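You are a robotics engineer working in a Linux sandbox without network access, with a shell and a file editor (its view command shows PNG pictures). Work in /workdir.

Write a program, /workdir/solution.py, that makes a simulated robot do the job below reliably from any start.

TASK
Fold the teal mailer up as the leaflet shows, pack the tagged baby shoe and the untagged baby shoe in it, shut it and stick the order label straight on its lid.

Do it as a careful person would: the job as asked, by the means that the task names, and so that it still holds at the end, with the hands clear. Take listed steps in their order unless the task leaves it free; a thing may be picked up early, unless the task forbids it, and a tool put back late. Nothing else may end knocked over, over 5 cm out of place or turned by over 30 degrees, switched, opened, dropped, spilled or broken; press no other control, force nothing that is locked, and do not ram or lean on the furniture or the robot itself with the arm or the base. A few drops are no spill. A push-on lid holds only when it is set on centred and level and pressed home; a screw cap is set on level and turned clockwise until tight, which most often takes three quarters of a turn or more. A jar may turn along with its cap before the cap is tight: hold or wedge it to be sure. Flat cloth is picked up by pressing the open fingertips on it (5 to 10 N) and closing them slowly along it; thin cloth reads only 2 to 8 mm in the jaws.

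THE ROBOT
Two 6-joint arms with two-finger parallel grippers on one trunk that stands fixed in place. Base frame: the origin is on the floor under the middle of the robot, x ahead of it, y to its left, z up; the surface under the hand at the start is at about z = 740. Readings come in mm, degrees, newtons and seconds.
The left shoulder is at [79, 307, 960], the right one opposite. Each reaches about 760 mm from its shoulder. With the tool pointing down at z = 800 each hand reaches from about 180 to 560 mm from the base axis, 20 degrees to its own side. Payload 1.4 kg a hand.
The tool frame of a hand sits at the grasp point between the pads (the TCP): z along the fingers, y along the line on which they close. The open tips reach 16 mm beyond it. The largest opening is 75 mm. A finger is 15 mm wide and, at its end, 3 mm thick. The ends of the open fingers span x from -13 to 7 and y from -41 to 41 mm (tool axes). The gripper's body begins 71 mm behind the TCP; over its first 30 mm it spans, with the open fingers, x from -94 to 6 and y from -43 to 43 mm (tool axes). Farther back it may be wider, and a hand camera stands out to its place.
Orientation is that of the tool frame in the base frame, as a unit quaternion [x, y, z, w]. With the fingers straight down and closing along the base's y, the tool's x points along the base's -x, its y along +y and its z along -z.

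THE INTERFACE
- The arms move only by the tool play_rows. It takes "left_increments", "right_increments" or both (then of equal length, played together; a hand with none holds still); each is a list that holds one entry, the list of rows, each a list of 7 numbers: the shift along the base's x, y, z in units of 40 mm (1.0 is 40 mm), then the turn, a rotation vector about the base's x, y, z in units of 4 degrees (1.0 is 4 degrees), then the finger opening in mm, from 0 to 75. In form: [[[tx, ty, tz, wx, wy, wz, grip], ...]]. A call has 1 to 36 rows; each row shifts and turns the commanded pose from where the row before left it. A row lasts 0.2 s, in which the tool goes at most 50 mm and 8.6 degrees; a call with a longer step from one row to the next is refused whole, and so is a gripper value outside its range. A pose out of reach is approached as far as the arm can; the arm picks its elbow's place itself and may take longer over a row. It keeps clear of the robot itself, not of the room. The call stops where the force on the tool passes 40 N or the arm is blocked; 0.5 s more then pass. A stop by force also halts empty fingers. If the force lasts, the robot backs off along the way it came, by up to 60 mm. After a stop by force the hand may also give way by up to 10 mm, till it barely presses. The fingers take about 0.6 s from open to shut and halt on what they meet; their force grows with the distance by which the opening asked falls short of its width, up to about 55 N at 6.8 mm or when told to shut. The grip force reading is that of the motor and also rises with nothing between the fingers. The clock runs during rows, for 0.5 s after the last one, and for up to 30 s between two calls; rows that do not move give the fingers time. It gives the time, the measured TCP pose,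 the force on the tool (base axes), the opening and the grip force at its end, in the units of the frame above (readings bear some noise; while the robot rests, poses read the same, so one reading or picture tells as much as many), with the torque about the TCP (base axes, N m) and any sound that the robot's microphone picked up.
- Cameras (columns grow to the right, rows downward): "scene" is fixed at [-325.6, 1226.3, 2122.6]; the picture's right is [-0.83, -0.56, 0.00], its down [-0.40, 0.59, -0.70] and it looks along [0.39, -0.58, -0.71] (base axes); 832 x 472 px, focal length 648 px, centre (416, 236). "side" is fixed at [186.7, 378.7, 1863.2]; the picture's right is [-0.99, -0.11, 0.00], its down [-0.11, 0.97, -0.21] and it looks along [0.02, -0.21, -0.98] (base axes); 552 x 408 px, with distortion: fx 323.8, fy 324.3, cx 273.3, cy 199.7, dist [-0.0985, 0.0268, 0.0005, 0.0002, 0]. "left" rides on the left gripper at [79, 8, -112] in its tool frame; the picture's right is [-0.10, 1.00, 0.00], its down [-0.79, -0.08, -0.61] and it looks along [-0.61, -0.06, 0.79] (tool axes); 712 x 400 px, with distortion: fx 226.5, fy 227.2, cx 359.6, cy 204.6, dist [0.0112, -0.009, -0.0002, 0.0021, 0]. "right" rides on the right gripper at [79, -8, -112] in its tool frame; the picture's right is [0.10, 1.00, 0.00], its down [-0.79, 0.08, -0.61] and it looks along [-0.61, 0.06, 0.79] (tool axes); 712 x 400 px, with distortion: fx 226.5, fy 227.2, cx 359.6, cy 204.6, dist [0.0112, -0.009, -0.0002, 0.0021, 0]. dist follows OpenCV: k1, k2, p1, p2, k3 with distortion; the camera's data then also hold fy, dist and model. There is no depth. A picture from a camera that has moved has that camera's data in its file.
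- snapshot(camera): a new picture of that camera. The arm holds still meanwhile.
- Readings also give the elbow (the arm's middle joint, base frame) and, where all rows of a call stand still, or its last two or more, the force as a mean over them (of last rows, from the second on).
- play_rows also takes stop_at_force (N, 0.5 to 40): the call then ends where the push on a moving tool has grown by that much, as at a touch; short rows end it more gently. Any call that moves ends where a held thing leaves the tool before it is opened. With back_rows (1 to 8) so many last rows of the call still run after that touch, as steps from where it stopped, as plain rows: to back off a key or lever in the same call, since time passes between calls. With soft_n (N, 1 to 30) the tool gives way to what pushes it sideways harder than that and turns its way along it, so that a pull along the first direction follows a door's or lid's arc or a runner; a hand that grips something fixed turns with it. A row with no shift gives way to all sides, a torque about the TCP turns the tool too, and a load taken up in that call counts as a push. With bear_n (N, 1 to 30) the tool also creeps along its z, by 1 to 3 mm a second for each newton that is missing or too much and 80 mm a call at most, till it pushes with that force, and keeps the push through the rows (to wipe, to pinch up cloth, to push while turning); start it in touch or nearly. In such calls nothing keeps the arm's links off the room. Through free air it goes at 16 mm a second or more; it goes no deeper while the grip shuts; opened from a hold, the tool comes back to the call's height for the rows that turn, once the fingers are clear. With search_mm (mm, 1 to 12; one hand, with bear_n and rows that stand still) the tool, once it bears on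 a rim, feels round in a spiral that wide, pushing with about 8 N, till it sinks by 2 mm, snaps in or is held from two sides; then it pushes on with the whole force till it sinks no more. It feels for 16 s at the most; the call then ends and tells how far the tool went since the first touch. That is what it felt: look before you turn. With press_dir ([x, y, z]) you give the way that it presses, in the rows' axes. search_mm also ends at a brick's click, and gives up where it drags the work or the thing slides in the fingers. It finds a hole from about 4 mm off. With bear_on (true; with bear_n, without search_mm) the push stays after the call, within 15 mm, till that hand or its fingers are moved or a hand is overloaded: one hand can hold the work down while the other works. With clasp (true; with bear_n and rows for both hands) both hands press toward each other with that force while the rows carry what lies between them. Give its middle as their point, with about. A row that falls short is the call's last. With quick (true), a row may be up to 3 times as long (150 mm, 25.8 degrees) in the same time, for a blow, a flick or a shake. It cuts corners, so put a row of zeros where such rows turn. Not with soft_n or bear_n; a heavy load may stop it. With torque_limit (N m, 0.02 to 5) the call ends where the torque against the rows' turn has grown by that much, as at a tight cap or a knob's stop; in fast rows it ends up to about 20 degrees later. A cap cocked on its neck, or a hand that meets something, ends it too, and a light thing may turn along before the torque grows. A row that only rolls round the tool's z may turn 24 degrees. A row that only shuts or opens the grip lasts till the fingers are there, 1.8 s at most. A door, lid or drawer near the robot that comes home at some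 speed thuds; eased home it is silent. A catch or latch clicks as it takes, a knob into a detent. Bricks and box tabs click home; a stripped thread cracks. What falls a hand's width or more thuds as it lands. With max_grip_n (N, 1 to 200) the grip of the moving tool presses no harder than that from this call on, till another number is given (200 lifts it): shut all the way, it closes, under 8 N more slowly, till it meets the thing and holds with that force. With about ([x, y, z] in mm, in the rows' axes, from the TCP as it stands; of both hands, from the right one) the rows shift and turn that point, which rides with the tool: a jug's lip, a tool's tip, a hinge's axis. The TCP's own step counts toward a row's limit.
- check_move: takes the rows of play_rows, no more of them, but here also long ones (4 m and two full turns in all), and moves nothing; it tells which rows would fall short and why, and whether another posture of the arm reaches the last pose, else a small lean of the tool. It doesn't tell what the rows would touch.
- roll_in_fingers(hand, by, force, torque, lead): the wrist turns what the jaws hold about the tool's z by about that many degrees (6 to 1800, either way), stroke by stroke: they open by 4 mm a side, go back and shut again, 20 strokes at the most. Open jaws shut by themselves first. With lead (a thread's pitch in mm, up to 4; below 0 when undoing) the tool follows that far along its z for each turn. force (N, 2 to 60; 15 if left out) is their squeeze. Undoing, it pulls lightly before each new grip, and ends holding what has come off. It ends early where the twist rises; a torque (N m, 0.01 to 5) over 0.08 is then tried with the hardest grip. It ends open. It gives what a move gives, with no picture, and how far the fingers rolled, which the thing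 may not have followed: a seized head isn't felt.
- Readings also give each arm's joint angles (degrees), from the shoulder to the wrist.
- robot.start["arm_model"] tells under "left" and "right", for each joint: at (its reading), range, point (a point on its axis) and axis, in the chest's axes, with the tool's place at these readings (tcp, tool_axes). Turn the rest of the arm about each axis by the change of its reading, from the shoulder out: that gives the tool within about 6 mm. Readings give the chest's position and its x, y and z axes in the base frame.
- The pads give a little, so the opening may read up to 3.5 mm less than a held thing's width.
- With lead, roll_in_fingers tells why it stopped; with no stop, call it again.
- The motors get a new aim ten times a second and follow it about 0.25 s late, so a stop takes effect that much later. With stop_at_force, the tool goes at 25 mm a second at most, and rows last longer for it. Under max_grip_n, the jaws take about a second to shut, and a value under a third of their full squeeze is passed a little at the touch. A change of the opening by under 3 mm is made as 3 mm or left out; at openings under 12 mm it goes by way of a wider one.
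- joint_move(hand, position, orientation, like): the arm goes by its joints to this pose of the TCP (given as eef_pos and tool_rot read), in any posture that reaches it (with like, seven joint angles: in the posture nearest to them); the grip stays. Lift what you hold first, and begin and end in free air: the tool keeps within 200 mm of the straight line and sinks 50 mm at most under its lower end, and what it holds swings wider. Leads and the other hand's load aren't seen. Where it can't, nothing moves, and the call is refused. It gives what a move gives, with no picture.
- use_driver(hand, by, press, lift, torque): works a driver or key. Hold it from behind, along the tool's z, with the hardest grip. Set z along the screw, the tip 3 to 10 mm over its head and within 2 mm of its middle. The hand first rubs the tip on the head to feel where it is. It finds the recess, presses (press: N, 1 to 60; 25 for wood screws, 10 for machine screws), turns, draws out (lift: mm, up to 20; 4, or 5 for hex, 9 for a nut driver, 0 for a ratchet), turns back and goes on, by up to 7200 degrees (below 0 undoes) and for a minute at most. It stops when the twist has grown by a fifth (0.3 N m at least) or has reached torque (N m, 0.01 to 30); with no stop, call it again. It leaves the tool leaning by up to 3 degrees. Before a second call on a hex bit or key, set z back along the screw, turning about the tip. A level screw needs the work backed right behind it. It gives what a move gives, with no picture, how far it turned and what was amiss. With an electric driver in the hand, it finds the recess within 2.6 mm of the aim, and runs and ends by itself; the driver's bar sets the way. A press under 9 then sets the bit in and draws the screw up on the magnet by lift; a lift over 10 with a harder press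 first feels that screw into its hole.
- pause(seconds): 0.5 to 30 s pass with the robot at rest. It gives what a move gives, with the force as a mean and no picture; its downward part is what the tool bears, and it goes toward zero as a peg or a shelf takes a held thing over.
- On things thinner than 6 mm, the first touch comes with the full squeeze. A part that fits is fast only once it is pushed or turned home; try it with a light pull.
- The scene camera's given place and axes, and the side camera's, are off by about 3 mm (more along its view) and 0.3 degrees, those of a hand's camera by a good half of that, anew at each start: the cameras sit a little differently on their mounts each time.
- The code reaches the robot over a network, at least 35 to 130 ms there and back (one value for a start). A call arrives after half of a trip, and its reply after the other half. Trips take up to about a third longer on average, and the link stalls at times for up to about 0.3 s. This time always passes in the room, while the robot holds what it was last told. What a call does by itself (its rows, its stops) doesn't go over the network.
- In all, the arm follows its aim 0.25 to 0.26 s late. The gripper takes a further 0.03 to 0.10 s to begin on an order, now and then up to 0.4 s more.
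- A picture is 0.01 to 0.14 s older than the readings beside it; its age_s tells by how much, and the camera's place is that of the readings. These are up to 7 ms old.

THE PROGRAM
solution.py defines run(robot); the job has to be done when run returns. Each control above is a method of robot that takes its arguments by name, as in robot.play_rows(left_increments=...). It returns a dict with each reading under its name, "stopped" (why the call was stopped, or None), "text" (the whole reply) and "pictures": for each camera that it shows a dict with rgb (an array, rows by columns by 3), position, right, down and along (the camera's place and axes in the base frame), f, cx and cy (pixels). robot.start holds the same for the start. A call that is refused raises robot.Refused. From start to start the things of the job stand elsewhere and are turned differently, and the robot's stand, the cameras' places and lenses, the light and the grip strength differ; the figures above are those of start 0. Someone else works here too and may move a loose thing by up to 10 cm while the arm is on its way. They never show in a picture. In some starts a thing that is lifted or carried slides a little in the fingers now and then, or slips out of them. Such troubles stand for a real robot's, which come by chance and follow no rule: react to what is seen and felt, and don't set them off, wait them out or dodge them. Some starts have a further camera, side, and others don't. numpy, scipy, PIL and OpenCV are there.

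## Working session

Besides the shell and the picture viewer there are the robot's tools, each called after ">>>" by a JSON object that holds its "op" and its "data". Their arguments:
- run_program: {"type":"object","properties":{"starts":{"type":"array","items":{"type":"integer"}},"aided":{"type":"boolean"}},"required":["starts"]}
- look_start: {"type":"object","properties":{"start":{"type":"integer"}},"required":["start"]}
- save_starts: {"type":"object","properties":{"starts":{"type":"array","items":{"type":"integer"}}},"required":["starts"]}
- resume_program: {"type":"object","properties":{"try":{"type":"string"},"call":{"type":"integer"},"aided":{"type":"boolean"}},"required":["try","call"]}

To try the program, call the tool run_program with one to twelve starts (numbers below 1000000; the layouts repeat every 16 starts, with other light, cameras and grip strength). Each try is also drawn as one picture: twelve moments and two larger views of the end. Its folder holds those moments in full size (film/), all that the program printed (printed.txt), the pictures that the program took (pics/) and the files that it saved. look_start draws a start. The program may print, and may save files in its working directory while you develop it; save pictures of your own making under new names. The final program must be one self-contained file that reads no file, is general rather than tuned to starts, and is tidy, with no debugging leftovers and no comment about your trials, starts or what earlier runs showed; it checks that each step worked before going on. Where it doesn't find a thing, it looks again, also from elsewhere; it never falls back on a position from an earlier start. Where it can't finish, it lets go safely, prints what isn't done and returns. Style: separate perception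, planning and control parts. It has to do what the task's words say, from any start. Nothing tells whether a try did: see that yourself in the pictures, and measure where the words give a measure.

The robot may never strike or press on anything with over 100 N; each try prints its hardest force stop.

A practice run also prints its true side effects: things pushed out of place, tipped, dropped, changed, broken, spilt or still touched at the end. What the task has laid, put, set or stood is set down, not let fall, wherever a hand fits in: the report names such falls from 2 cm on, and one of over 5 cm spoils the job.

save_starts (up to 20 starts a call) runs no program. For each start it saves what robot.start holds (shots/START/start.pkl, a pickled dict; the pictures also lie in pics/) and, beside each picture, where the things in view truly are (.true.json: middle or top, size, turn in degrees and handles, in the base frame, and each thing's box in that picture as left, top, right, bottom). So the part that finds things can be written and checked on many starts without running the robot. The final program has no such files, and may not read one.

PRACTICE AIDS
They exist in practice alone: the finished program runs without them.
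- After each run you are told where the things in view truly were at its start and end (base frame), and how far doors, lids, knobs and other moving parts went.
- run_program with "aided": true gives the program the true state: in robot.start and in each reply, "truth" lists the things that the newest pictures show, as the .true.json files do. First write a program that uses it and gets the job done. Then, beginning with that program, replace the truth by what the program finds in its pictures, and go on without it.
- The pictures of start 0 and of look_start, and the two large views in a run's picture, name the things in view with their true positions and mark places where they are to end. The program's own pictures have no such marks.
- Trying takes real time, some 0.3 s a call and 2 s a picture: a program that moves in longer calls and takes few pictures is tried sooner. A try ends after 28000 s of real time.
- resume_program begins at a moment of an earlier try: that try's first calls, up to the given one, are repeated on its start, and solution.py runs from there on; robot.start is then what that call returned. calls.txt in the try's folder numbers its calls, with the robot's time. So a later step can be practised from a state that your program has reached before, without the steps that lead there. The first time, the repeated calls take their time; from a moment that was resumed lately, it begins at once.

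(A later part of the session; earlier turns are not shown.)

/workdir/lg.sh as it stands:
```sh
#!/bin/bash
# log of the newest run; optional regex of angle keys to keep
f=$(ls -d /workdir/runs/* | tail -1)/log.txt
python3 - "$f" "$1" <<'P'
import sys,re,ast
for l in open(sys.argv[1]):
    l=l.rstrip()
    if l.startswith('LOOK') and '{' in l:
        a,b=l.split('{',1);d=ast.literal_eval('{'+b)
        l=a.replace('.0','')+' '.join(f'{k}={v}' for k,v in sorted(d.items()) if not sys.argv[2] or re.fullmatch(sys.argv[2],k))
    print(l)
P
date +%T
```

```bash
cd /workdir && cat dev.py
```

```text
from lib import *
import pickle,time
np.set_printoptions(suppress=True,precision=1,linewidth=200)
def facing(z,x):
    z=unit(z);x=unit(np.asarray(x,float)-z*(z@x));return np.array([x,np.cross(z,x),z]).T
SHORT={'front wall':'F','back wall':'B','lid':'lid','tuck flap':'T'}
for s in('left','right'):
    for k,v in (('front ear','fe'),('back ear','be'),('outer wall','o'),('wall top','t'),('inner wall','i'),('lid wing','w')): SHORT[s+' '+k]=s[0].upper()+v
class Counted:
    def __init__(s,robot,n=0): s._r=robot;s.n=n
    def __getattr__(s,k):
        v=getattr(s._r,k)
        if k in('start','Refused'): return v
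        def f(**kw):
            s.n+=1
            return v(**kw)
        return f
def resume(robot,run,name):
    import glob
    d,n=pickle.load(open(glob.glob(f'/workdir/runs/{run}*')[0]+f'/ck_{name}.pkl','rb'))
    r=Dev.__new__(Dev);r.__dict__.update(d);r.robot=Counted(robot,n);r.pics=[];r.raw=[];r.lines=[];return r
class Dev(Rig):
    def ck(s,name):
        pickle.dump(({k:v for k,v in s.__dict__.items() if k not in('robot','pics','raw','lines')},s.robot.n),open(f'ck_{name}.pkl','wb'));s.say('CHECKPOINT',name,s.robot.n)
    def __init__(s,robot,cal='/workdir/tmp/cal3.pkl'):
        super().__init__(Counted(robot));s.start_truth=robot.start.get('truth');s.pics=[];s.raw=[];s.lines=[]
        if cal:
            P,s.B=pickle.load(open(cal,'rb'))
            for h in HANDS: s[h].model.params,s[h].model.finger_shift=P[h]
    def say(s,*a):
        s.lines.append(' '.join(str(x) for x in a));open('log.txt','w').write('\n'.join(s.lines)+'\n')
    def take(s,reply):
        extra=[f'{k}: {v}' for k,v in reply.items() if not k.startswith(('left_','right_','chest','text','clock','truth','pictures','stopped')) and 'joints allow' not in k and 'stops so far' not in k]
        if reply['stopped'] or extra: s.say('  !',reply['clock'],reply['stopped'],extra,reply['left_force'],reply['right_force'])
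        s.clock=reply['clock']
        return super().take(reply)
    def at(s,R,tp,p): return s.B@place(R,np.asarray(tp,float),p)
    def way(s,R,tp,p,push=(0,0,0),w=None): return Way(s.at(R,tp,p),w,s.B[:3,:3]@np.array(push,float),tp)
    def rep(s,h,tp,tag=''):
        a=s[h];iB=invert(s.B)
        s.say(tag,h[0],'goal',apply(iB@a.goal,tp),'is',apply(iB@a.tool,tp),'F',iB[:3,:3]@a.force,'w',a.width,'lag',a.posture()[2]);s.raw.append((h,a.posture(),a.force,a.reading[h+'_torque']))
    def look(s,*cams,tag=''):
        T={}
        for c in cams:
            r=s.robot.snapshot(camera=c);p=Picture(r['pictures'][c])
            if c in HANDS:p.taken_by(s[c])
            s.pics.append((tag,c,p,r.get('truth'),{h:(s[h].tool,s[h].width) for h in HANDS}))
            for t in r.get('truth',[]): T[t['name']]=t
        s.T=T;m=T.get('teal mailer',{})
        s.ang={SHORT[n[12:]]:t['now'] for n,t in T.items() if 'now' in t}
        s.say('LOOK',len(s.pics)-len(cams),tag,m.get('centre'),m.get('yaw'),'tilt',m.get('tilt'),{k:v for k,v in s.ang.items() if abs(v)>0.25})
    def resync(s):
        m=s.T['teal mailer'];c=np.array(m['centre'])
        if not hasattr(s,'B0'): s.B0=s.B.copy();t=[t for t in s.start_truth if t['name']=='teal mailer'][0];s.c0=np.array(t['centre']);s.y0=t['yaw']
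        s.B=planar(*(s.B0[:3,3]+c-s.c0)[:2],heading(s.B0)+m['yaw']-s.y0)
    def done(s): s.ck('last');pickle.dump(s.pics,open('pics.pkl','wb'));pickle.dump(s.raw,open('raw.pkl','wb'))

LONG={'F':'front','B':'back','lid':'lid','T':'tuck'}
for s_ in HANDS:
    for k,v in (('front ear','fe'),('back ear','be'),('outer','o'),('top','t'),('inner','i'),('wing','w')): LONG[s_[0].upper()+v]=s_+' '+k
def folds(**kw): return {LONG[k]:v for k,v in kw.items()}
R0=np.array([[0,-1,0],[-1,0,0],[0,0,-1.]])
def att(inward=0,ahead=0,yaw=0):
    """right-side attitude in the mailer frame: pointing inward/ahead by these tilts, turned by yaw (ccw) first"""
    return spin([ahead,inward,0])@spin(Z*yaw)@R0
def mway(B,hand,R,tp,p,push=(0,0,0),w=None):
    s=-SIDE[hand];M=np.diag([s,1,1.]);N=np.diag([1,s,1.]);tp=N@tp
    return Way(B@place(M@R@N,tp,M@p),w,B[:3,:3]@M@push,tp)
def panel_gaps(m,S):
    out={}
    for n,F in m.panel_frames().items():
        L=apply(invert(F),S[:,:3]);poly=PANELS[n][3].astype(np.float32)
        d=np.array([max(0,-cv2.pointPolygonTest(poly,(float(x),float(y)),True)) for x,y,_ in L])
        g=np.hypot(d,L[:,2]-CARD/2)-S[:,3];out[n]=(g.min(),g.argmin())
    return out
INV={v:k for k,v in LONG.items()}|{'base':'base'}
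def audit(tag,ways,m=None,near=6):
    """ways: {hand: Way}"""
    S={};txt=tag
    for h,w in ways.items():
        q=inverse(h,w.tool);S[h]=arm_spheres(h,q,w.opening or 0);qq=q+joint_torque(h,q,w.point,w.push)/Arm.STIFFNESS
        txt+=f' | {h[0]} q{q.round().astype(int)} mg {joint_margin(q):.0f}/{joint_margin(qq):.0f} tab {(S[h][46:,2]-S[h][46:,3]).min()-740:.0f} xmin {(S[h][:-8,0]-S[h][:-8,3]).min():.0f}'
        if m: txt+=' '+' '.join(f'{INV[n]}:{g:.0f}#{i}' for n,(g,i) in panel_gaps(m,S[h]).items() if g<near)
    if len(S)==2: txt+=f' | hh {clearance(*S.values()):.0f}'
    print(txt)
def _W(s): return s.B@turn(Z,90*round(wrap(-90-heading(s.B))/90))
Dev.W=property(_W)
def _w(s,h,R,tp,p,push=(0,0,0),w=None): return mway(s.W,h,R,np.array(tp,float),np.array(p,float),np.array(push,float),w)
def _now(s,h,tp): sg=-SIDE[h];return (apply(invert(s.W)@s[h].tool,np.array(tp)*(1,sg,1))*(sg,1,1)).round(1)
def _press(s,h,R,xy,f=18,z=CARD,tp=(0,0,16),w=0):
    s.go(h,s.w(h,R,tp,[*xy,z+25],w=w),speed=150);s.settle(h,within=2,tries=2)
    s.go(h,s.w(h,R,tp,[*xy,z+3]),s.w(h,R,tp,[*xy,z],[0,0,-1]),s.w(h,R,tp,[*xy,z],[0,0,-3]),s.w(h,R,tp,[*xy,z],[0,0,-6]),s.w(h,R,tp,[*xy,z],[0,0,-f]),speed=40)
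Dev.w=_w;Dev.now=_now;Dev.press=_press
_take=Dev.take
def take(s,reply):
    n=len(s.lines);out=_take(s,reply)
    if len(s.lines)>n:
        s.warn=getattr(s,'warn',0)+1
        if s.warn>12: raise Failed('too many warnings')
    return out
Dev.take=take
VAR=[(-2,3.4,.8),(-4,2.8,.8),(-2,4,.8),(-6,3.4,.7)]
def _lift(s,h,R0_,tp,hinge,run,L,k,top,down=5,v=25,var=VAR,mid=30):
    """hinge: point on the crease abreast of the finger; run: flat direction; k: N m per degree"""
    hinge=np.array([*hinge,0.]);run=np.array([*run,0.]);e=hinge+L*run;ax=np.cross(run,Z);mid=mid*58/L
    for th,F,follow in var:
        R=spin(-th*ax)@R0_
        s.go(h,s.w(h,R,tp,e+9*run+22*Z,w=0),speed=150);s.go(h,s.w(h,R,tp,e+7*run+4*Z),speed=60)
        s.go(h,s.w(h,R,tp,e+7*run+1.5*Z),s.w(h,R,tp,e+7*run,-Z),s.w(h,R,tp,e+7*run,-2.5*Z),s.w(h,R,tp,e+7*run,-down*Z),speed=30);out=[s.now(h,tp)]
        s.go(h,s.w(h,R,tp,e,-(F+down*.6)*run-down*Z),speed=20);out.append(s.now(h,tp));r0=np.clip((out[1]-hinge)@run+.7,L-4,L+4)
        def way(a):
            u=run*cosd(a)+Z*sind(a);t=Z*cosd(a)-run*sind(a)
            return s.w(h,spin(ax*follow*min(a,30))@R,tp,hinge+r0*u,k*min(a,.45*a+5.5)*1000/L*t-np.interp(a,[20,60,90],[F,2.2,.8])*u)
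        s.go(h,way(0),*[way(a) for a in np.linspace(0,mid,4)[1:]],speed=v);p=s.now(h,tp)-hinge;r=np.hypot(p@run,p[2]);ok=r>r0-5
        s.say('lift',th,F,follow,*out,f'r {r:.1f} a {np.degrees(np.arctan2(p[2],p@run)):.1f}',ok)
        if ok:
            if top>mid: s.go(h,*[way(a) for a in np.linspace(mid,top,int((top-mid)*L/57.3/9)+2)[1:]],speed=40)
            return spin(ax*follow*min(top,30))@R
        s.go(h,s.w(h,R,tp,s.now(h,tp)+5*Z),s.w(h,R,tp,e+12*run+30*Z),speed=100)
    raise Failed('no lift')
Dev.lift=_lift
def mf(a,k): return k*min(a,.45*a+5.5)*1000
def arc(s,h,Rf,tp,x,sy,r,angles,inward=0,extra=1.):
    return [s.w(h,Rf(a) if callable(Rf) else Rf,tp,[x,sy*(62+r*cosd(a)),r*sind(a)],extra*mf(a,.003)/r*np.array([0,-sy*sind(a),cosd(a)])-inward*X) for a in angles]
Dev.arc=arc
def _off(s,h,up=60): s.go(h,Way(s[h].goal),Way(shift(0,0,up)@s[h].goal),speed=120)
Dev.off=_off

def _slide(r,target,f=8):
    tp=np.array([0,0,16.]);B=r.B;mid=blend(B,target,.5);d=mid[:3,:3].T@Y
    P={h:np.array([0,20,CARD])+SIDE[h]*110*d for h in HANDS}
    R={h:spin(X*-SIDE[h]*20)@spin(Y*-10)@spin(Z*-SIDE[h]*20)@DOWN for h in HANDS}
    def W(h,t,up=0,k=0,drag=0):
        F=blend(B,target,t);v=unit(apply(blend(B,target,t+.01),P[h])-apply(F,P[h]))
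        return Way(place(R[h],tp,apply(F,P[h])+up*Z),0,-k*Z+drag*k*v)
    r.move({h:[W(h,0,40)] for h in HANDS},speed=200)
    r.move({h:[W(h,0,4),*[W(h,0,0,k) for k in(1,3,f)]] for h in HANDS},speed=50)
    r.move({h:[W(h,t,0,f,.5) for t in np.linspace(0,1,9)]+[W(h,1,0,f),W(h,1),W(h,1,15),W(h,1,80)] for h in HANDS},speed=80)
    r.B=target;r.look('scene');r.resync()
Dev.slide=_slide
def pol(r,a,x0=62,y=0): return np.array([x0+r*cosd(a),y,r*sind(a)])
def tang(a): return np.array([-sind(a),0,cosd(a)])
def _see(s,h,use=False):
    s.look(h);p=s.pics[-1][2];f=fit_blank(p,invert(s.B)@p.pose)
    if f is None: s.say('see: none');return
    F=p.pose@invert(f[0]);D=invert(s.B)@F;tip=apply(invert(s.B)@s[h].tool,[0,0,16.]);tv=apply(invert(F)@s[h].tool,[0,0,16.])
    s.say('see',h,'tip model',tip,'vision',tv,'rot',spin_vector(D[:3,:3]),len(f[1]))
Dev.see=_see
def _flap(r,h,Rf,hinge,run,L,k,last,F=5,tx=4,press=0):
    """two-stage fold with a near-vertical finger; Rf(a) attitude"""
    hinge=np.array([*hinge,0.]);run=np.array([*run,0.]);R=Rf(0);s=np.sign(R[:,1]@-run);tp=np.array([tx,3*s,16])
    u=lambda a:run*cosd(a)+Z*sind(a);t=lambda a:Z*cosd(a)-run*sind(a)
    R1=r.lift(h,R,tp,hinge[:2],run[:2],L,k,36,mid=26,var=[(-4,F,.6)]*3,down=4.5)
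    r.go(h,r.w(h,R,tp,hinge+L*u(36)+15*run+5*Z),r.w(h,R,tp,hinge+(L+10)*run+8*Z),r.w(h,R,tp,hinge+(L+8)*run+3*Z),speed=80);r.look(h)
    c=tp+[0,2*s,-7];q=.72*L
    r.go(h,*[r.w(h,Rf(a),c,hinge+L*u(a),mf(a,k)/L*t(a)-F*u(a)) for a,F in((10,0),(10,4),(25,4),(40,3),(55,2),(70,1),(85,0))],speed=40);r.say(r.now(h,tp));r.look(h)
    A=np.linspace(100,last,4)
    r.go(h,*[r.w(h,Rf(a),tp,hinge+q*u(a),mf(a,k)/q*t(a)) for a in A],r.w(h,Rf(last),tp,hinge+q*u(last),(mf(last,k)/q+press)*t(last)),speed=50);r.say(r.now(h,tp));r.look(h)
    r.go(h,*[r.w(h,Rf(a),tp,hinge+q*u(a)) for q,a in((q,last-10),(q+4,120),(L+15,95))],speed=100);r.look(h,'scene')
Dev.flap=_flap
def link(a,b,c,d=36):
    u=lambda t:np.array([cosd(t),0,sind(t)])
    return np.array([62,0,.85])+58.1*u(a)+121.7*u(a+b)+d*u(a+b+c)
def link_force(a,b,c,rest=91):
    x=np.array([a,b,c],float);J=np.array([(link(*(x+e*.01))-link(*x))/np.radians(.01) for e in np.eye(3)])
    M=np.array([mf(a,.003)+15,-mf(-b,.003)+12,3*(c-rest)])
    f=np.linalg.lstsq(np.c_[J[:,0],J[:,2],np.ones(3)],M,rcond=None)[0]
    return np.array([f[0],0,f[1]])
def wlink(a,b,s=92,d=33):
    u=lambda t:np.array([cosd(t),0,sind(t)])
    return np.array([62,0,.85])+58.1*u(a)+s*u(a+b)+d*u(a+b+90)
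def earpose(sy,lean,e,r,h,tilt):
    """work frame; sy=-1 front. returns R, TCP"""
    up=np.array([0,sy*sind(lean),cosd(lean)]);inn=np.array([0,-sy*cosd(lean),sind(lean)])
    d=X*cosd(e)+inn*sind(e);p=np.array([83.3,sy*62,.85])+up*h+d*r
    z=-up*cosd(tilt)-d*sind(tilt)
    return facing(z,d*sy),p
def _ear(r,h,sy,lean0,last=150):
    rad,hh,tilt,e0=((34,44,0,20),(48,46,30,0))[sy>0];lean=(12,8)[sy>0]
    def W(e,w=0,up=0,l=lean,dy=0):
        R,p=earpose(sy,l,e,rad,hh,tilt);return r.w(h,R,[0,0,0],p+up*Z+dy*Y,w=w)
    dy=sy*(40*sind(lean0)-40*sind(lean)+rad*sind(e0+8))*.6
    r.go(h,W(e0,50,60,dy=dy),speed=150);r.settle(h,within=2);r.go(h,W(e0,50,dy=dy),speed=80);r.go(h,W(e0,0),W(e0,0),W(e0,0),speed=40);r.say('w',r[h].width);r.look(h)
    r.go(h,*[W(e) for e in np.linspace(e0,last,8)[1:]],speed=100);r.say(r.now(h,[0,0,0]),earpose(sy,lean,last,rad,hh,tilt)[1]);r.look(h,'scene')
    r.go(h,*[W(e) for e in np.linspace(last,78,4)[1:]],speed=100);r.go(h,W(78,36),W(78,36),W(78,36,50),speed=120);r.look(h,'scene')
Dev.ear=_ear
def U(t): return np.array([cosd(t),0,sind(t)])
def roll(o,t,r): return np.array([85.9,0,.85])+58*U(o)+4.7*U(o+t)+r*U(o+2*t)
def _side(r,h,y=-20,stop=9):
    tp=np.array([3,3,16.]);hinge=np.array([146.2,y,0]);R=att(0);Yv=y*Y
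    r.quick(h,R,tp,hinge[:2],[1,0],59.3,.0012,50,F=5,v=80);r.look(h)
    r.go(h,r.w(h,R,tp,hinge+75*U(42)),r.w(h,R,tp,[218,y,25]),speed=80);r.go(h,r.w(h,R,[3,28,16],[216,y,12],w=50),r.w(h,R,[3,28,16],[214,y,3]),speed=80);r.look(h)
    if r.ang.get('Ri',0)+r.ang.get('Li',0)<3 and r.ang: return
    r.ck('set')
    r.go(h,*[r.w(h,att(tl),[3,30,9],roll(o,t,57)+Yv,mf(t,.002)/57*tang(o+2*t)-F*U(o+2*t)) for o,t,F,tl in((2,4,0,0),(2,4,3,0),(6,13,3,0),(14,21,2,0),(25,27,1,8),(34,31,0,20))],speed=40);r.say(r.now(h,[3,28,16]));r.look(h)
    def P(o,t,tl,w,q=42,f=None): return r.w(h,att(tl),[0,w/2+1.5,16],roll(o,t,q)+Yv,mf(t,.002)/q*tang(o+2*t) if f is None else f,w=w)
    r.go(h,P(44,36,32,50,46),P(54,43,38,50),P(63,51,36,48),speed=50);r.say(r.now(h,[0,25,16]),roll(63,51,42));r.look(h,'scene')
    r.go(h,P(73,58,25,42),P(85,66,10,35,f=-1.5*X-Z),speed=40);r.say(r.now(h,[0,19,16]),roll(85,66,42));r.look(h,'scene')
    r.go(h,P(90,76,0,25,f=-2*X),speed=30);r.say(r.now(h,[0,14,16]),roll(90,76,42));r.look(h)
    C=lambda w,z,f=2:r.w(h,R,[0,0,16],[86.8-max(w,6.4)/2,y,z],-f*X,w=w)
    r.go(h,C(16,19),C(16,19),C(10,18),C(10,18),speed=30);r.look(h);r.go(h,C(0,18),C(0,18),C(0,18),speed=30);r.say('w',r[h].width,r.now(h,[0,0,16]));r.look(h)
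    r.go(h,r.w(h,R,[0,0,16],[83.5,y,18],w=30),r.w(h,R,[0,0,16],[83.5,y,18]),r.w(h,R,[0,0,16],[83.5,y,90]),speed=100);r.look(h,'scene')
Dev.side=_side
def _quick(s,h,R0_,tp,hinge,run,L,k,top,F=4.5,th=-4,follow=.6,down=4.5,v=70):
    hinge=np.array([*hinge,0.]);run=np.array([*run,0.]);e=hinge+L*run;ax=np.cross(run,Z);R=spin(-th*ax)@R0_
    s.go(h,s.w(h,R,tp,e+9*run+22*Z,w=0),speed=150);s.go(h,s.w(h,R,tp,e+7*run+4*Z),speed=60)
    s.go(h,s.w(h,R,tp,e+7*run+1.5*Z),s.w(h,R,tp,e+7*run,-Z),s.w(h,R,tp,e+7*run,-2.5*Z),s.w(h,R,tp,e+7*run,-down*Z),speed=30);out=[s.now(h,tp)]
    s.go(h,s.w(h,R,tp,e,-(F+down*.6)*run-down*Z),speed=20);out.append(s.now(h,tp));r0=np.clip((out[1]-hinge)@run+.7,L-4,L+4)
    def way(a):
        u=run*cosd(a)+Z*sind(a);t=Z*cosd(a)-run*sind(a)
        return s.w(h,spin(ax*follow*min(a,30))@R,tp,hinge+r0*u,k*min(a,.45*a+5.5)*1000/L*t-np.interp(a,[30,60,90],[F,2.5,.8])*u)
    s.go(h,way(0),*[way(a) for a in np.arange(10,top+1,10)],speed=v);p=s.now(h,tp)-hinge
    s.say('quick',*out,f'r {np.hypot(p@run,p[2]):.1f} a {np.degrees(np.arctan2(p[2],p@run)):.1f}')
Dev.quick=_quick
def _rollin(r,h,y=-20,o0=41,looks=True):
    Yv=y*Y
    def L(p,tl,w,f=(0,0,0)): return r.w(h,att(tl),[0,w/2+3,16],np.array(p)+Yv,f,w=w)
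    def O(z,tl,w,f,x=86.8): return r.w(h,att(tl),[0,-max(w,6)/2,16],[x,y,z],f,w=w)
    if o0>30:
        r.go(h,L([195,0,130],55,48),L([185,0,62],55,48),speed=150);P=[L(roll(33,14,38),55,48)]
    else:
        r.go(h,L([222,0,60],52,0),L([215,0,14],55,0),speed=120);P=[L(roll(o,t,39),tl,w,f*tang(o+2*t)) for o,t,tl,w,f in((0,7,55,0,0),(10,12,55,20,0),(25,15,55,42,.2))]
    r.go(h,*P,*[L(roll(o,t,39),55,48,f*tang(o+2*t)) for o,t,f in((41,17,.3),(55,19,.5),(70,20,.7),(80,21,1),(90,21,1.2))],speed=50);r.say(r.now(h,[0,27,16]),roll(90,21,39));r.look(h)
    r.go(h,O(50,38,48,[-1.2,0,-1]),O(49,18,44,[-1.2,0,-2]),speed=40);r.look(h)
    r.go(h,O(43,4,39,[-1.2,0,-2.5]),O(31,0,29,[-1.2,0,-2.5]),speed=40);r.say(r.now(h,[0,-14.5,16]));r.look(h)
    r.go(h,O(22,0,14,[-1,0,-2]),speed=40);r.say(r.now(h,[0,-7,16]));r.look(h)
    C=O(20,0,0,[-1,0,0]);r.go(h,C,C,C,speed=30);r.say('w',r[h].width,r.now(h,[0,0,16]));r.look(h,'scene')
Dev.rollin=_rollin
def _preset(r,h,y=-20):
    tp=np.array([3,3,16.]);hinge=np.array([146.2,y,0]);R=att(0);Yv=y*Y
    r.quick(h,R,tp,hinge[:2],[1,0],59.3,.0012,50,F=5,v=80);r.look(h)
    r.go(h,r.w(h,R,tp,hinge+75*U(42)),r.w(h,R,tp,[220,y,25]),r.w(h,R,tp,[216,y,10]),r.w(h,R,tp,[214,y,3]),speed=80);r.look(h)
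    r.go(h,*[r.w(h,att(tl),[3,5,9],roll(o,t,57)+Yv,mf(t,.002)/57*tang(o+2*t)-F*U(o+2*t)) for o,t,F,tl in((2,4,0,0),(2,4,3,0),(6,13,3,0),(14,21,2,0),(25,27,1,8),(34,31,0,20))],speed=40);r.look(h)
    r.go(h,r.w(h,att(30),tp,[170,y,85]),speed=100)
Dev.preset=_preset
def _seat(r,h,y=-20):
    def O(z,w,f,x=86.8): return r.w(h,att(0),[0,-max(w,6)/2,16],[x,y,z],f,w=w)
    r.go(h,O(22,0,[-1,0,0]),O(22,0,[-1,0,0]),max_grip_n=4);r.go(h,O(20,0,[-1,0,-6]),O(18,0,[-1,0,-14]),speed=30);r.say(r[h].width,r[h].reading[h+'_finger_force'],r.now(h,[0,0,16]));r.look(h,'scene')
Dev.seat=_seat
def _edge(s,h,R,hinge,run,L,k,top,F=4.5,w=40,down=5,v=50,stops=()):
    """open-jaw edge lift; R leans so that the trailing finger is the lower"""
    hinge=np.array([*hinge,0.]);run=np.array([*run,0.]);e=hinge+L*run;tp=np.array([0,np.sign(R[:,1]@run)*w/2,16])
    u=lambda a:run*cosd(a)+Z*sind(a);t=lambda a:Z*cosd(a)-run*sind(a)
    s.go(h,s.w(h,R,tp,e+9*run+20*Z,w=w),speed=150);s.go(h,s.w(h,R,tp,e+7*run+4*Z),speed=60)
    s.go(h,s.w(h,R,tp,e+7*run,-Z),s.w(h,R,tp,e+7*run,-2.5*Z),s.w(h,R,tp,e+7*run,-down*Z),speed=30);out=[s.now(h,tp)]
    s.go(h,s.w(h,R,tp,e,-(F+down*.6)*run-down*Z),s.w(h,R,tp,e,-F*run-Z),speed=20);out.append(s.now(h,tp));r0=np.clip((out[1]-hinge)@run,L-6,L+6)
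    way=lambda a:s.w(h,R,tp,hinge+r0*u(a),mf(a,k)/L*t(a)-np.interp(a,[40,80],[F,.8*F])*u(a));a0=0
    for a1 in (*stops,top):
        s.go(h,*[way(a) for a in np.linspace(a0,a1,int((a1-a0)/8)+2)],speed=v);p=s.now(h,tp)-hinge;a0=a1
        s.say('edge',*out,f'r0 {r0:.1f} r {np.hypot(p@run,p[2]):.1f} a {np.degrees(np.arctan2(p[2],p@run)):.1f}');s.look(h)
    ok=np.hypot(p@run,p[2])>r0-5
    s.go(h,s.w(h,R,tp,hinge+(r0+2)*u(top)),s.w(h,R,tp,hinge+(r0+12)*u(top-10)),s.w(h,R,tp,hinge+(r0+14)*u(top-10)+25*run),speed=100)
    return ok
Dev.edge=_edge
def _preset(r,h,y=-8):
    Yv=y*Y
    ok=r.edge(h,att(10),[146.2,y],[1,0],59.3,.0012,72)
    def C(p,w,tl=10,f=(0,0,0)): return r.w(h,att(tl),[0,-w/2,0],np.array(p)+Yv,f,w=w)
    r.go(h,C([213,0,45],45),C([211,0,24],45),speed=100);r.look(h)
    r.go(h,*[C(roll(o,t,57),w,tl,f*tang(o+2*t)) for o,t,w,tl,f in((0,12,45,10,0),(5,20,45,10,.4),(14,27,32,6,.6),(25,31,16,3,.6))],speed=50);r.look(h)
    def P(o,t,w=0,k=1): return r.w(h,att(90-o-2*t),[0,0,0],roll(o,t,57)+Yv,k*mf(o,.002)/58*tang(o),w=w)
    r.go(h,P(25,31),P(25,31),P(25,31));r.say('w',r[h].width);r.look(h)
    r.go(h,P(40,24),P(55,17),P(70,11),P(86,5),speed=60);r.look(h,'scene')
    r.go(h,P(65,8,k=.5),P(42,12,k=0),P(42,12,30,0),P(42,12,30,0),speed=80);r.go(h,shift(0,0,40)@r[h].goal,speed=120);r.look(h)
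Dev.preset=_preset
def _rollin(r,h,y=-20):
    Yv=y*Y
    def L(p,tl,w,f=(0,0,0)): return r.w(h,att(tl),[0,w/2+3,16],np.array(p)+Yv,f,w=w)
    def O(z,tl,w,f,x=86.8): return r.w(h,att(tl),[0,-max(w,6)/2,16],[x,y,z],f,w=w)
    r.go(h,L([190,0,125],30,0),L([185,0,66],35,0),speed=150)
    r.go(h,*[L(roll(o,t,39),tl,w,f*tang(o+2*t)) for o,t,tl,w,f in((33,12,38,5,0),(45,17,44,20,.3),(58,19,50,38,.5),(70,20,55,48,.7),(80,21,55,48,1),(90,21,55,48,1.2))],speed=50);r.say(r.now(h,[0,27,16]),roll(90,21,39));r.look(h)
    r.go(h,O(50,38,48,[-1.2,0,-1]),O(49,18,44,[-1.2,0,-2]),O(43,4,39,[-1.2,0,-2.5]),O(31,0,29,[-1.2,0,-2.5]),O(24,0,14,[-1,0,-2]),speed=40);r.say(r.now(h,[0,-7,16]));r.look(h)
    C=O(24,0,0,[-1,0,0]);r.go(h,C,C,C,speed=30,max_grip_n=12);r.say('w',r[h].width,r[h].reading[h+'_finger_force'],r.now(h,[0,0,16]));r.look(h)
    r.go(h,O(20,0,0,[-1,0,-6]),O(18,0,0,[-1,0,-16]),speed=30);r.say(r[h].width,r.now(h,[0,0,16]));r.look(h,'scene')
Dev.rollin=_rollin
def _walls(r,h,g):
    tp=[0,0,16]
    def FW(z,w,f=0): return r.w(h,att(30,0,90),tp,[45,-62,z],[0,0,-f],w=w)
    r.go(h,FW(90,45),FW(28,45),speed=120);r.go(h,FW(28,0),FW(28,0),FW(28,0));r.say('w',r[h].width)
    r.B=shift(18,0,0)@r.B;r.go(h,FW(28,0),FW(28,0,7),speed=40);r.look(h,'scene');r.resync()
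    def E(lean,a,f=0,up=0,dx=0,fy=0,c=-39):
        p=earpose(1,lean,79,23,55.2,0)[1];way=r.w(g,att(18,a,90),[0,-39,16],p+[dx,0,up],[0,fy,-f],w=75);way.point=np.array([0,c*-SIDE[g],16.]);return way
    r.go(g,E(28,-2,up=70),E(28,-2,up=15),speed=120);r.settle(g,within=1.5);r.look(g);r.ck('over')
    r.go(g,E(28,-2,up=3),E(28,-2,1),E(27,-2,2.5,fy=-.5),E(24,-2,3.5,fy=-1),speed=30)
    r.go(g,E(12,-2,4,fy=-.8),E(0,0,5,fy=-.3),E(-1,0,9,c=0,dx=-4),speed=40);r.say(r.now(g,[0,-39,16]));r.look(g)
    r.go(h,FW(28,0),FW(28,20),FW(28,20),FW(110,20),speed=120);r.look(g,'scene')
Dev.walls=_walls
```

>>> {"op": "resume_program", "data": {"try": "051_start3", "call": 196, "aided": true}}

```text
start 3: the program ran to its end; ended at 409 s after 86 calls; force stops 0; side effects: none; picture: runs/063_start3/film.png
truly, at the start (base frame, mm): teal mailer middle [431.0, -43.0, 741.0], turned -87.0 degrees; tagged baby shoe middle [430.0, 258.0, 761.0], turned 87.0 degrees; teal mailer inside top [435.0, -43.0, 742.0], turned -87.0 degrees; untagged baby shoe middle [610.0, 205.0, 761.0], turned -59.0 degrees; order label middle [542.0, -427.0, 815.0], turned -55.0 degrees; teal mailer right front ear middle [347.0, -159.0, 741.0], turned to -0.0 degrees (shut 90.0, open 0.0); teal mailer left front ear middle [335.0, 63.0, 741.0], turned to -0.0 degrees (shut 90.0, open 0.0); teal mailer right wall top middle [439.0, -189.0, 741.0], turned to 0.0 degrees (shut 90.0, open 0.0); teal mailer right outer wall middle [437.0, -158.0, 741.0], turned to 0.0 degrees (shut 90.0, open 0.0); teal mailer right inner wall middle [440.0, -220.0, 741.0], turned to 0.0 degrees (shut 90.0, open 0.0); teal mailer left wall top middle [423.0, 103.0, 741.0], turned to 0.0 degrees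 (shut 90.0, open 0.0); teal mailer left inner wall middle [421.0, 134.0, 741.0], turned to 0.0 degrees (shut 90.0, open 0.0); teal mailer left outer wall middle [425.0, 72.0, 741.0], turned to 0.0 degrees (shut 90.0, open 0.0); teal mailer front wall middle [340.0, -48.0, 741.0], turned to 0.0 degrees (shut 90.0, open 0.0); teal mailer right back ear middle [526.0, -149.0, 741.0], turned to 0.0 degrees (shut 90.0, open 0.0); teal mailer left back ear middle [514.0, 73.0, 741.0], turned to 0.0 degrees (shut 90.0, open 0.0)
truly, at the end (base frame, mm): teal mailer middle [364.0, -7.0, 741.0], turned -89.0 degrees; tagged baby shoe middle [430.0, 258.0, 761.0], turned 87.0 degrees; teal mailer inside top [368.0, -7.0, 742.0], turned -89.0 degrees; untagged baby shoe middle [610.0, 205.0, 761.0], turned -59.0 degrees; order label middle [542.0, -427.0, 815.0], turned -55.0 degrees; teal mailer left front ear middle [321.0, 82.0, 774.0], turned to 78.6 degrees (shut 90.0, open 0.0); teal mailer right front ear middle [310.0, -115.0, 771.0], turned to 27.1 degrees (shut 90.0, open 0.0); teal mailer right back ear middle [419.0, -103.0, 776.0], turned to 59.9 degrees (shut 90.0, open 0.0); teal mailer left back ear middle [414.0, 84.0, 778.0], turned to 75.3 degrees (shut 90.0, open 0.0); teal mailer right outer wall middle [366.0, -121.0, 745.0], turned to 8.7 degrees (shut 90.0, open 0.0); teal mailer right inner wall middle [367.0, -178.0, 767.0], turned to 16.5 degrees (shut 90.0, open 0.0); teal mailer right wall top middle [366.0, -152.0, 750.0], turned to 7.8 degrees (shut 90.0, open 0.0); teal mailer left outer wall middle [363.0, 108.0, 741.0], turned to 0.6 degrees (shut 90.0, open 0.0); teal mailer left wall top middle [362.0, 140.0, 742.0], turned to 0.4 degrees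 (shut 90.0, open 0.0); teal mailer left inner wall middle [362.0, 170.0, 743.0], turned to 0.6 degrees (shut 90.0, open 0.0); teal mailer front wall middle [296.0, -8.0, 769.0], turned to 76.3 degrees (shut 90.0, open 0.0)
truly, parts that move: teal mailer right front ear turns from 90 (shut) to 0 (open) degrees: -0 at the start, -25.4 to 150.7 on the way, 27.1 at the end; teal mailer left front ear turns from 90 (shut) to 0 (open) degrees: -0 at the start, -25.4 to 150.8 on the way, 78.6 at the end; teal mailer right wall top turns from 90 (shut) to 0 (open) degrees: 0 at the start, -0.6 to 23 on the way, 7.8 at the end; teal mailer right outer wall turns from 90 (shut) to 0 (open) degrees: 0 at the start, -7 to 83.1 on the way, 8.7 at the end; teal mailer right inner wall turns from 90 (shut) to 0 (open) degrees: 0 at the start, -0.1 to 39.5 on the way, 16.5 at the end; teal mailer left wall top turns from 90 (shut) to 0 (open) degrees: 0 at the start, -0.6 to 2.2 on the way, 0.4 at the end; teal mailer left inner wall turns from 90 (shut) to 0 (open) degrees: 0 at the start, 0 to 2.8 on the way, 0.6 at the end; teal mailer left outer wall turns from 90 (shut) to 0 (open) degrees: 0 at the start, -6.4 to 1.6 on the way, 0.6 at the end
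```

```bash
cd /workdir && ./lg.sh 'F|B|[LR].*'
```

```text
edge [213.3 -10.1  -0.9] [203.9  -9.5  -0.3] r0 57.7 r 54.8 a 66.2
LOOK 0  [352, -25, 741] -88 tilt 0 B=63.7 F=77.5 Lbe=76.9 Lfe=78.5 Lo=0.7 Lt=0.8 Rbe=77.1 Rfe=77.7 Ri=39.0 Ro=6.7 Rt=21.2
LOOK 1  [352, -25, 741] -88 tilt 0 B=63.6 F=77.5 Lbe=76.9 Lfe=78.5 Lo=0.7 Lt=0.8 Rbe=77.1 Rfe=77.7 Ri=16.1 Rt=6.6
LOOK 2  [352, -25, 741] -88 tilt 0 B=63.6 F=77.5 Lbe=76.9 Lfe=78.5 Lo=0.7 Lt=0.8 Rbe=77.1 Rfe=77.7 Ri=39.5 Ro=24.7 Rt=22.4
w 1.1
LOOK 3  [352, -25, 741] -88 tilt 0 B=63.6 F=77.5 Lbe=76.9 Lfe=78.5 Lo=0.7 Lt=0.8 Rbe=77.1 Rfe=77.7 Ri=38.7 Ro=25.6 Rt=23.0
LOOK 4  [352, -25, 741] -88 tilt 0 B=61.6 F=74.1 Lbe=76.9 Lfe=78.5 Lo=0.7 Lt=0.8 Rbe=86.0 Rfe=87.4 Ri=8.4 Ro=83.1 Rt=5.1
LOOK 6  [352, -25, 741] -88 tilt 0 B=61.6 F=74.1 Lbe=76.9 Lfe=78.5 Lo=0.7 Lt=0.8 Rbe=77.3 Rfe=77.9 Ri=16.6 Ro=38.5 Rt=8.2
CHECKPOINT pre1 222
edge [215.9  -8.8   2.8] [181.5   0.1   3.7] r0 53.3 r 50.1 a 77.9
LOOK 7  [354, -7, 741] -90 tilt 0 B=61.5 F=74.1 Lbe=76.8 Lfe=78.4 Rbe=77.2 Rfe=77.8 Ro=28.3 Rt=8.0
LOOK 8  [354, -7, 741] -90 tilt 0 B=61.5 F=74.1 Lbe=76.8 Lfe=78.4 Rbe=77.2 Rfe=77.8 Ro=28.3 Rt=8.0
LOOK 9  [354, -7, 741] -90 tilt 0 B=61.5 F=74.1 Lbe=76.8 Lfe=78.4 Rbe=77.2 Rfe=77.8 Ro=28.3 Rt=8.0
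w 0.0
LOOK 10  [354, -7, 741] -90 tilt 0 B=61.5 F=74.1 Lbe=76.8 Lfe=78.4 Rbe=77.2 Rfe=77.8 Ro=28.3 Rt=8.0
LOOK 11  [354, -7, 741] -90 tilt 0 B=61.5 F=74.1 Lbe=76.8 Lfe=78.4 Rbe=77.2 Rfe=77.8 Ri=16.6 Ro=28.3 Rt=8.0
LOOK 13  [354, -7, 741] -90 tilt 0 B=61.5 F=74.1 Lbe=76.8 Lfe=78.4 Rbe=77.2 Rfe=77.8 Ri=16.6 Ro=28.3 Rt=8.0
CHECKPOINT pre2 241
w 1.3
LOOK 14  [368, -4, 741] -88 tilt 0 F=90.2 Lbe=76.3 Lfe=78.0 Lo=0.3 Rbe=76.7 Rfe=4.0 Ri=16.5 Ro=1.7 Rt=7.9
LOOK 16  [368, -5, 741] -88 tilt 0 B=58.6 F=90.2 Lbe=76.3 Lfe=77.9 Lo=0.3 Rbe=76.6 Rfe=4.1 Ri=16.5 Ro=1.7 Rt=7.9
CHECKPOINT over 251
[93.7 37.6 56. ]
LOOK 17  [368, -5, 741] -88 tilt 0 F=90.2 Lbe=63.8 Lfe=77.9 Lw=92.9 Rbe=76.6 Rfe=7.9 Rt=7.8
LOOK 18  [367, 4, 741] -90 tilt 0 B=91.4 F=91.1 Lbe=78.8 Lfe=101.7 Lo=0.6 Lw=92.9 Rbe=76.6 Rfe=26.8 Ro=1.3
CHECKPOINT earheld 257
[ 58.7 -20.8  87.2] [58.1  0.  92.2]
LOOK 20  [367, 4, 741] -90 tilt 0 F=91.1 Lbe=79.2 Lfe=102.2 Lo=0.6 Rbe=76.6 Rfe=26.8 Ri=16.5 Ro=1.3 Rt=7.8
[ 79.5 -19.1  18.4]
LOOK 21  [367, 4, 741] -90 tilt 0 B=91.5 F=91.1 Lbe=79.5 Lfe=102.6 Lo=0.6 Rbe=73.9 Rfe=26.8 Ri=16.5 Ro=0.8 Rt=7.8
w 0.0 11.3 [ 78.2 -20.5  18.5]
LOOK 22  [367, 4, 741] -90 tilt 0 F=91.1 Lbe=79.6 Lfe=102.7 Lo=0.6 Rbe=72.3 Rfe=26.8 Ri=16.5 Ro=1.0 Rt=7.8
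0.0 [ 82.3 -20.4   5.3]
LOOK 23  [367, 4, 741] -90 tilt 0 F=91.2 Lbe=80.0 Lfe=103.2 Rbe=55.7 Rfe=26.8 Ri=16.5 Ro=0.6 Rt=7.8
CHECKPOINT side1 267
[ 59.9 -22.2  89.6] [58.1  0.  92.2]
LOOK 25  [367, 3, 743] -90 tilt 1 B=89.8 F=77.5 Lbe=77.1 Lfe=95.2 Lo=-0.8 Rbe=56.2 Rfe=26.8 Ri=16.5 Ro=3.3 Rt=7.8
[ 82.5 -21.   18.6]
LOOK 26  [367, 3, 743] -89 tilt 1 B=89.6 F=76.8 Lbe=77.1 Lfe=105.1 Lo=-1.3 Rbe=56.4 Rfe=26.8 Ri=16.5 Ro=3.8 Rt=7.8
w 1.5 20.2 [ 82.3 -20.7  21.7]
LOOK 27  [365, -7, 743] -89 tilt 2 F=73.3 Lbe=76.8 Lfe=89.1 Li=0.6 Lo=0.6 Lt=0.4 Rbe=59.9 Rfe=27.0 Ri=16.5 Ro=10.1 Rt=7.8
1.5 [ 83.4 -19.   15.4]
LOOK 28  [365, -7, 741] -89 tilt 0 F=77.3 Lbe=76.3 Lfe=88.6 Li=0.6 Lo=0.6 Lt=0.4 Rbe=60.0 Rfe=26.9 Ri=16.5 Ro=8.2 Rt=7.8
CHECKPOINT side2 279
LOOK 30  [364, -7, 741] -89 tilt 0 F=76.3 Lbe=75.3 Lfe=78.6 Li=0.6 Lo=0.6 Lt=0.4 Rbe=59.9 Rfe=27.1 Ri=16.5 Ro=8.7 Rt=7.8
CHECKPOINT box 282
CHECKPOINT last 282
16:53:20
```

```bash
cd /workdir && cat src/a_geometry.py src/b_mailer.py
```

```text
import cv2
import numpy as np
from scipy.optimize import least_squares
from scipy.spatial.transform import Rotation

# =============================================================================
# Geometry (mm and degrees; poses are 4 x 4 matrices)
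# =============================================================================

X, Y, Z = np.eye(3)
HANDS = ("left", "right")
SIDE = {"left": 1, "right": -1}
TABLE_Z = 740.0


class Failed(Exception):
    """A step could not be done."""


def unit(v):
    v = np.asarray(v, float)
    return v / np.linalg.norm(v, axis=-1, keepdims=True)


def cosd(angle):
    return np.cos(np.radians(angle))


def sind(angle):
    return np.sin(np.radians(angle))


def wrap(angle):
    return (angle + 180.0) % 360.0 - 180.0


def pose(rotation=np.eye(3), position=(0, 0, 0)):
    matrix = np.eye(4)
    matrix[:3, :3] = rotation
    matrix[:3, 3] = position
    return matrix


def shift(x=0.0, y=0.0, z=0.0):
    return pose(position=(x, y, z))


def spin(vector):
    """Rotation matrix of a rotation vector in degrees."""
    return cv2.Rodrigues(np.radians(np.asarray(vector, float)))[0]


def spin_vector(rotation):
    return np.degrees(Rotation.from_matrix(rotation).as_rotvec())


def turn(axis, angle, about=(0, 0, 0)):
    rotation = spin(np.asarray(axis, float) * angle)
    return pose(rotation, np.asarray(about) - rotation @ about)


def invert(matrix):
    return pose(matrix[:3, :3].T, -matrix[:3, :3].T @ matrix[:3, 3])


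def apply(matrix, points):
    return np.asarray(points, float) @ matrix[:3, :3].T + matrix[:3, 3]


def planar(x, y, yaw):
    """Frame lying on the table."""
    return shift(x, y, TABLE_Z) @ turn(Z, yaw)


def heading(matrix):
    return np.degrees(np.arctan2(matrix[1, 0], matrix[0, 0]))


def gap(a, b):
    """Distance and angle between two poses."""
    return (np.linalg.norm(a[:3, 3] - b[:3, 3]),
            np.linalg.norm(spin_vector(b[:3, :3] @ a[:3, :3].T)))


def blend(a, b, t):
    rotation = spin(t * spin_vector(b[:3, :3] @ a[:3, :3].T)) @ a[:3, :3]
    return pose(rotation, a[:3, 3] + t * (b[:3, 3] - a[:3, 3]))


def place(rotation, tool_point, target):
    """Tool pose of this rotation that puts a point of the tool on the target."""
    return pose(rotation, np.asarray(target, float) - rotation @ tool_point)


# =============================================================================
# Arm kinematics
# =============================================================================

DOWN = np.diag([-1.0, 1.0, -1.0])
JOINT_RANGE = np.array([[-148, 173], [-88, 118], [22, 175], [-88, 88], [2, 178], [-118, 118.0]])
UPPER_ARM = 264.0
FOREARM = np.array([245.0, 0.0, 60.0])
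WRIST = 74.0
WRIST_IN_TOOL = np.array([-44.0, 0.0, -166.3])


def arm_root(hand):
    return np.array([60.0, 300.0 * SIDE[hand], 960.0])


def chain(hand, q):
    """Tool pose, and the places of shoulder, elbow and the two wrist joints."""
    side = SIDE[hand]
    swing = spin(Z * -side * q[0])
    shoulder = arm_root(hand) + swing @ (20.0, 0, 0)
    elbow = shoulder + swing @ spin(Y * q[1]) @ (0, 0, UPPER_ARM)
    wrist = elbow + swing @ spin(Y * (q[1] + q[2] - 90)) @ FOREARM
    pitched = swing @ spin(Y * (q[1] + q[2] + q[3] - 180))
    cross = wrist - pitched @ (0, 0, WRIST)
    rotation = pitched @ spin(X * side * (q[4] - 90)) @ spin(Z * side * q[5]) @ DOWN
    return pose(rotation, cross - rotation @ WRIST_IN_TOOL), np.array([shoulder, elbow, wrist, cross])


def forward(hand, q):
    return chain(hand, q)[0]


def inverse(hand, tool):
    """Joint angles for a tool pose; a pose beyond reach gives a straight elbow."""
    side = SIDE[hand]
    cross = apply(tool, WRIST_IN_TOOL) - arm_root(hand)
    azimuth = np.degrees(np.arctan2(cross[1], cross[0]))
    m = spin(Z * -azimuth) @ tool[:3, :3] @ DOWN
    lean = np.degrees(np.arcsin(np.clip(-m[1, 2], -1, 1)))
    pitch = np.degrees(np.arctan2(m[0, 2], m[2, 2]))
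    roll = np.degrees(np.arctan2(m[1, 0], m[1, 1]))
    out = np.hypot(cross[0], cross[1]) - 20 + WRIST * sind(pitch)
    up = cross[2] + WRIST * cosd(pitch)
    forearm = np.linalg.norm(FOREARM)
    bend = np.arccos(np.clip((out**2 + up**2 - UPPER_ARM**2 - forearm**2) / (2 * UPPER_ARM * forearm), -1, 1))
    shoulder = np.degrees(np.arctan2(out, up)
                          - np.arctan2(forearm * np.sin(bend), UPPER_ARM + forearm * np.cos(bend)))
    elbow = np.degrees(bend + np.arctan2(FOREARM[2], FOREARM[0]))
    return np.array([-side * azimuth, shoulder, elbow, pitch + 180 - shoulder - elbow,
                     90 + side * lean, side * roll])


def joint_torque(hand, q, point, force):
    """Torques (N m) with which the joints make a point of the tool exert a force."""
    tool, (shoulder, elbow, wrist, cross) = chain(hand, q)
    side = SIDE[hand]
    swing = spin(Z * -side * q[0])
    pitched = swing @ spin(Y * (q[1] + q[2] + q[3] - 180))
    axes = np.array([-side * Z, *[swing[:, 1]] * 3, side * pitched[:, 0], -side * tool[:3, 2]])
    levers = apply(tool, point) - np.array([arm_root(hand), shoulder, elbow, wrist, cross, cross])
    return np.cross(axes, levers) @ force / 1000


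def joint_margin(q):
    return min((q - JOINT_RANGE[:, 0]).min(), (JOINT_RANGE[:, 1] - q).min())


def gravity_torque(hand, q):
    """Rough torque (N m) of the arm's own weight on each joint."""
    tool, joints = chain(hand, q)
    swing = spin(Z * -SIDE[hand] * q[0])
    out = joints @ swing[:, 0]
    grip = apply(tool, (-44, 0, -100))
    masses = np.array([1.3, 1.0, 0.5, 1.0])
    places = np.array([out[:2].mean(), out[1:3].mean(), out[3], grip @ swing[:, 0]])
    pitching = [masses[i:] @ (places[i:] - out[i]) for i in range(3)]
    leaning = -SIDE[hand] * (grip - joints[3]) @ swing[:, 1] * cosd(q[1] + q[2] + q[3] - 180)
    return 0.00981 * np.array([0, *pitching, leaning, 0])


def beads(a, b, radius, count):
    """Spheres (x, y, z, radius) along a line."""
    return np.c_[np.linspace(a, b, count), np.broadcast_to(radius, count)]


_FINGER = np.vstack([beads((3, 2, 13), (-3, 11, -60), np.linspace(3, 12, 8), 8),
                     beads((-5, 2, 13), (-74, 11, -60), np.linspace(3, 12, 10), 10),
                     beads((-20, 8, -40), (-35, 8, -40), 9, 2), beads((-20, 11, -60), (-56, 11, -60), 12, 3)])
_BODY = np.vstack([beads((-78, y, -86), (-10, y, -86), 20, 4) for y in (-27, 0, 27)]
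                  + [beads((-44, 0, -120), (-44, 0, -175), 33, 3), beads((0, 0, -125), (65, 0, -125), 15, 4),
                     [[88, 0, -124, 24]]])


def arm_spheres(hand, q, opening):
    """Spheres that cover an arm from the elbow on; the fingers come first."""
    tool, (shoulder, elbow, wrist, cross) = chain(hand, q)
    local = np.vstack([(_FINGER + (0, opening / 2, 0, 0)) * (1, sign, 1, 1) for sign in (1, -1)] + [_BODY])
    swing = spin(Z * -SIDE[hand] * q[0])
    ahead = np.cross(swing[:, 1], unit(wrist - cross))
    crook = elbow + swing @ spin(Y * (q[1] + q[2] - 90)) @ (50, 0, FOREARM[2])
    return np.vstack([np.c_[apply(tool, local[:, :3]), local[:, 3]],
                      beads(cross + 45 * ahead, cross + 72 * ahead, 37, 2), [[*wrist, 50]],
                      beads(crook, wrist, 38, 5), [[*elbow, 50]]])


def clearance(a, b):
    """Smallest gap between two sets of spheres."""
    return (np.linalg.norm(a[:, None, :3] - b[:, :3], axis=2) - a[:, 3:] - b[:, 3]).min()


class ArmModel:
    """Maps motor readings to the true poses of a hand and its camera."""

    PLAY = np.array([0.18, 0.06, 0.03, 0.08, 0.08, 0.08])
    PRIOR = np.array([0.0] * 12 + [0.05, 0.03, 0.25, 0.2])
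    SPREAD = np.array([3.0] * 6 + [2.5] * 3 + [0.17] * 3 + [0.1] * 4)

    def __init__(self, hand, mount):
        self.hand = hand
        self.mount = mount
        self.params = self.PRIOR.copy()
        self.finger_shift = np.zeros(3)

    def joint_error(self, params, torque, lag):
        return params[:6] + np.r_[0, params[12:16], 0] * torque + self.PLAY * np.tanh(lag / 0.2)

    def camera_mount(self, params):
        return pose(spin(params[9:12]) @ self.mount[:3, :3], self.mount[:3, 3] + params[6:9])

    def camera(self, posture, params=None):
        params = self.params if params is None else params
        q, torque, lag = posture
        return forward(self.hand, q + self.joint_error(params, torque, lag)) @ self.camera_mount(params)

    def camera_in_tool(self):
        return shift(*self.finger_shift) @ self.mount

    def tool(self, posture):
        return self.camera(posture) @ invert(self.camera_in_tool())

    def joints(self, tool):
        """Motor angles at which the fingers truly take this pose."""
        q = inverse(self.hand, tool @ self.camera_in_tool() @ invert(self.camera_mount(self.params)))
        return q - self.joint_error(self.params, gravity_torque(self.hand, q - self.params[:6]), 0.0)


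# =============================================================================
# The mailer (its frame: middle of the base, x to its right, y toward the lid)
# =============================================================================

CARD = 1.7
WALL_Y, WALL_H = 62.0, 58.1
SIDE_X, TOP_X, INNER_X, INNER_END = 85.9, 143.9, 148.6, 205.5
EAR_X, EAR_END = 83.3, 140.8
LID_Y, TUCK_Y, TUCK_END = 120.1, 241.8, 294.8
WING_X, WING_END = 77.4, 127.5

_FRONT = [(0, -108.8), (4.5, -109.7), (8.2, -112.2), (10.6, -115.8), (11.5, -120.1), (EAR_X, -120.1)]
_EAR = [(EAR_X, 118.9), (117, 116.4), (EAR_END, 103.1), (EAR_END, 64.0)]
_INNER = [(INNER_X, -59.7), (INNER_END, -56.9), (INNER_END, 56.9), (INNER_X, 59.7)]
_WING = [(80, 121.5), (95.6, 129.5), (107.6, 141.3), (118.9, 158.1), (WING_END, 175.3), (WING_END, 220),
         (WING_X, 237.8)]
_TUCK = [(73.4, TUCK_Y), (73.4, 273), (71, 283), (64.4, 290.9), (53, TUCK_END), (0, TUCK_END)]


def mirrored(half):
    """A symmetric outline from its right half, counter-clockwise."""
    half = np.array(half, float)
    return np.vstack([half, (half * (-1, 1))[::-1][half[::-1, 0] > 0]])


BLANK_OUTLINE = mirrored(_FRONT + [(x, -y) for x, y in _EAR] + [(TOP_X, -WALL_Y)] + _INNER + [(TOP_X, WALL_Y)]
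                         + _EAR[::-1] + _WING + _TUCK)


def _panels():
    """Name -> (parent, a point on the crease, the way the flat panel runs from it, corners)."""
    panels = {
        "base": (None, (0, 0), (0, 0), mirrored([(SIDE_X, -WALL_Y), (SIDE_X, WALL_Y)])),
        "front": ("base", (0, -WALL_Y), (0, -1), mirrored(_FRONT + [(EAR_X, -WALL_Y)])),
        "back": ("base", (0, WALL_Y), (0, 1), mirrored([(EAR_X, WALL_Y), (EAR_X, LID_Y)])),
        "lid": ("back", (0, LID_Y), (0, 1), mirrored([(WING_X, LID_Y), (WING_X, TUCK_Y)])),
        "tuck": ("lid", (0, TUCK_Y), (0, 1), mirrored(_TUCK))}
    ear = np.array(_EAR + [(EAR_X, 64.0)])
    halves = {
        "front ear": ("front", EAR_X, (ear * (1, -1))),
        "back ear": ("back", EAR_X, ear[::-1]),
        "outer": ("base", SIDE_X, [(SIDE_X, -WALL_Y), (TOP_X, -WALL_Y), (TOP_X, WALL_Y), (SIDE_X, WALL_Y)]),
        "top": ("outer", TOP_X, [(TOP_X, -60.0), (INNER_X, -59.7), (INNER_X, 59.7), (TOP_X, 60.0)]),
        "inner": ("top", INNER_X, _INNER),
        "wing": ("lid", WING_X, [(WING_X, 121.5)] + _WING)}
    for hand in HANDS:
        sign = -SIDE[hand]
        for name, (parent, x, corners) in halves.items():
            parent = parent if parent in panels else f"{hand} {parent}"
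            panels[f"{hand} {name}"] = (parent, (sign * x, 0), (sign, 0), (np.array(corners) * (sign, 1))[::sign])
    return panels


PANELS = _panels()


class Mailer:
    """Where the mailer lies and how far each of its creases is folded."""

    def __init__(self, frame, folds=None):
        self.frame = frame
        self.folds = {name: 0.0 for name in PANELS} | (folds or {})

    def with_folds(self, folds):
        return Mailer(self.frame, self.folds | folds)

    def panel_frames(self):
        """For each panel the pose that takes its place in the flat blank to the room."""
        frames = {None: self.frame}
        for name, (parent, crease, run, _) in PANELS.items():
            frames[name] = frames[parent] @ turn((run[1], -run[0], 0), self.folds[name], (*crease, CARD / 2))
        del frames[None]
        return frames

    def polygons(self):
        return {name: apply(frame, np.c_[PANELS[name][3], np.full(len(PANELS[name][3]), CARD / 2)])
                for name, frame in self.panel_frames().items()}
```

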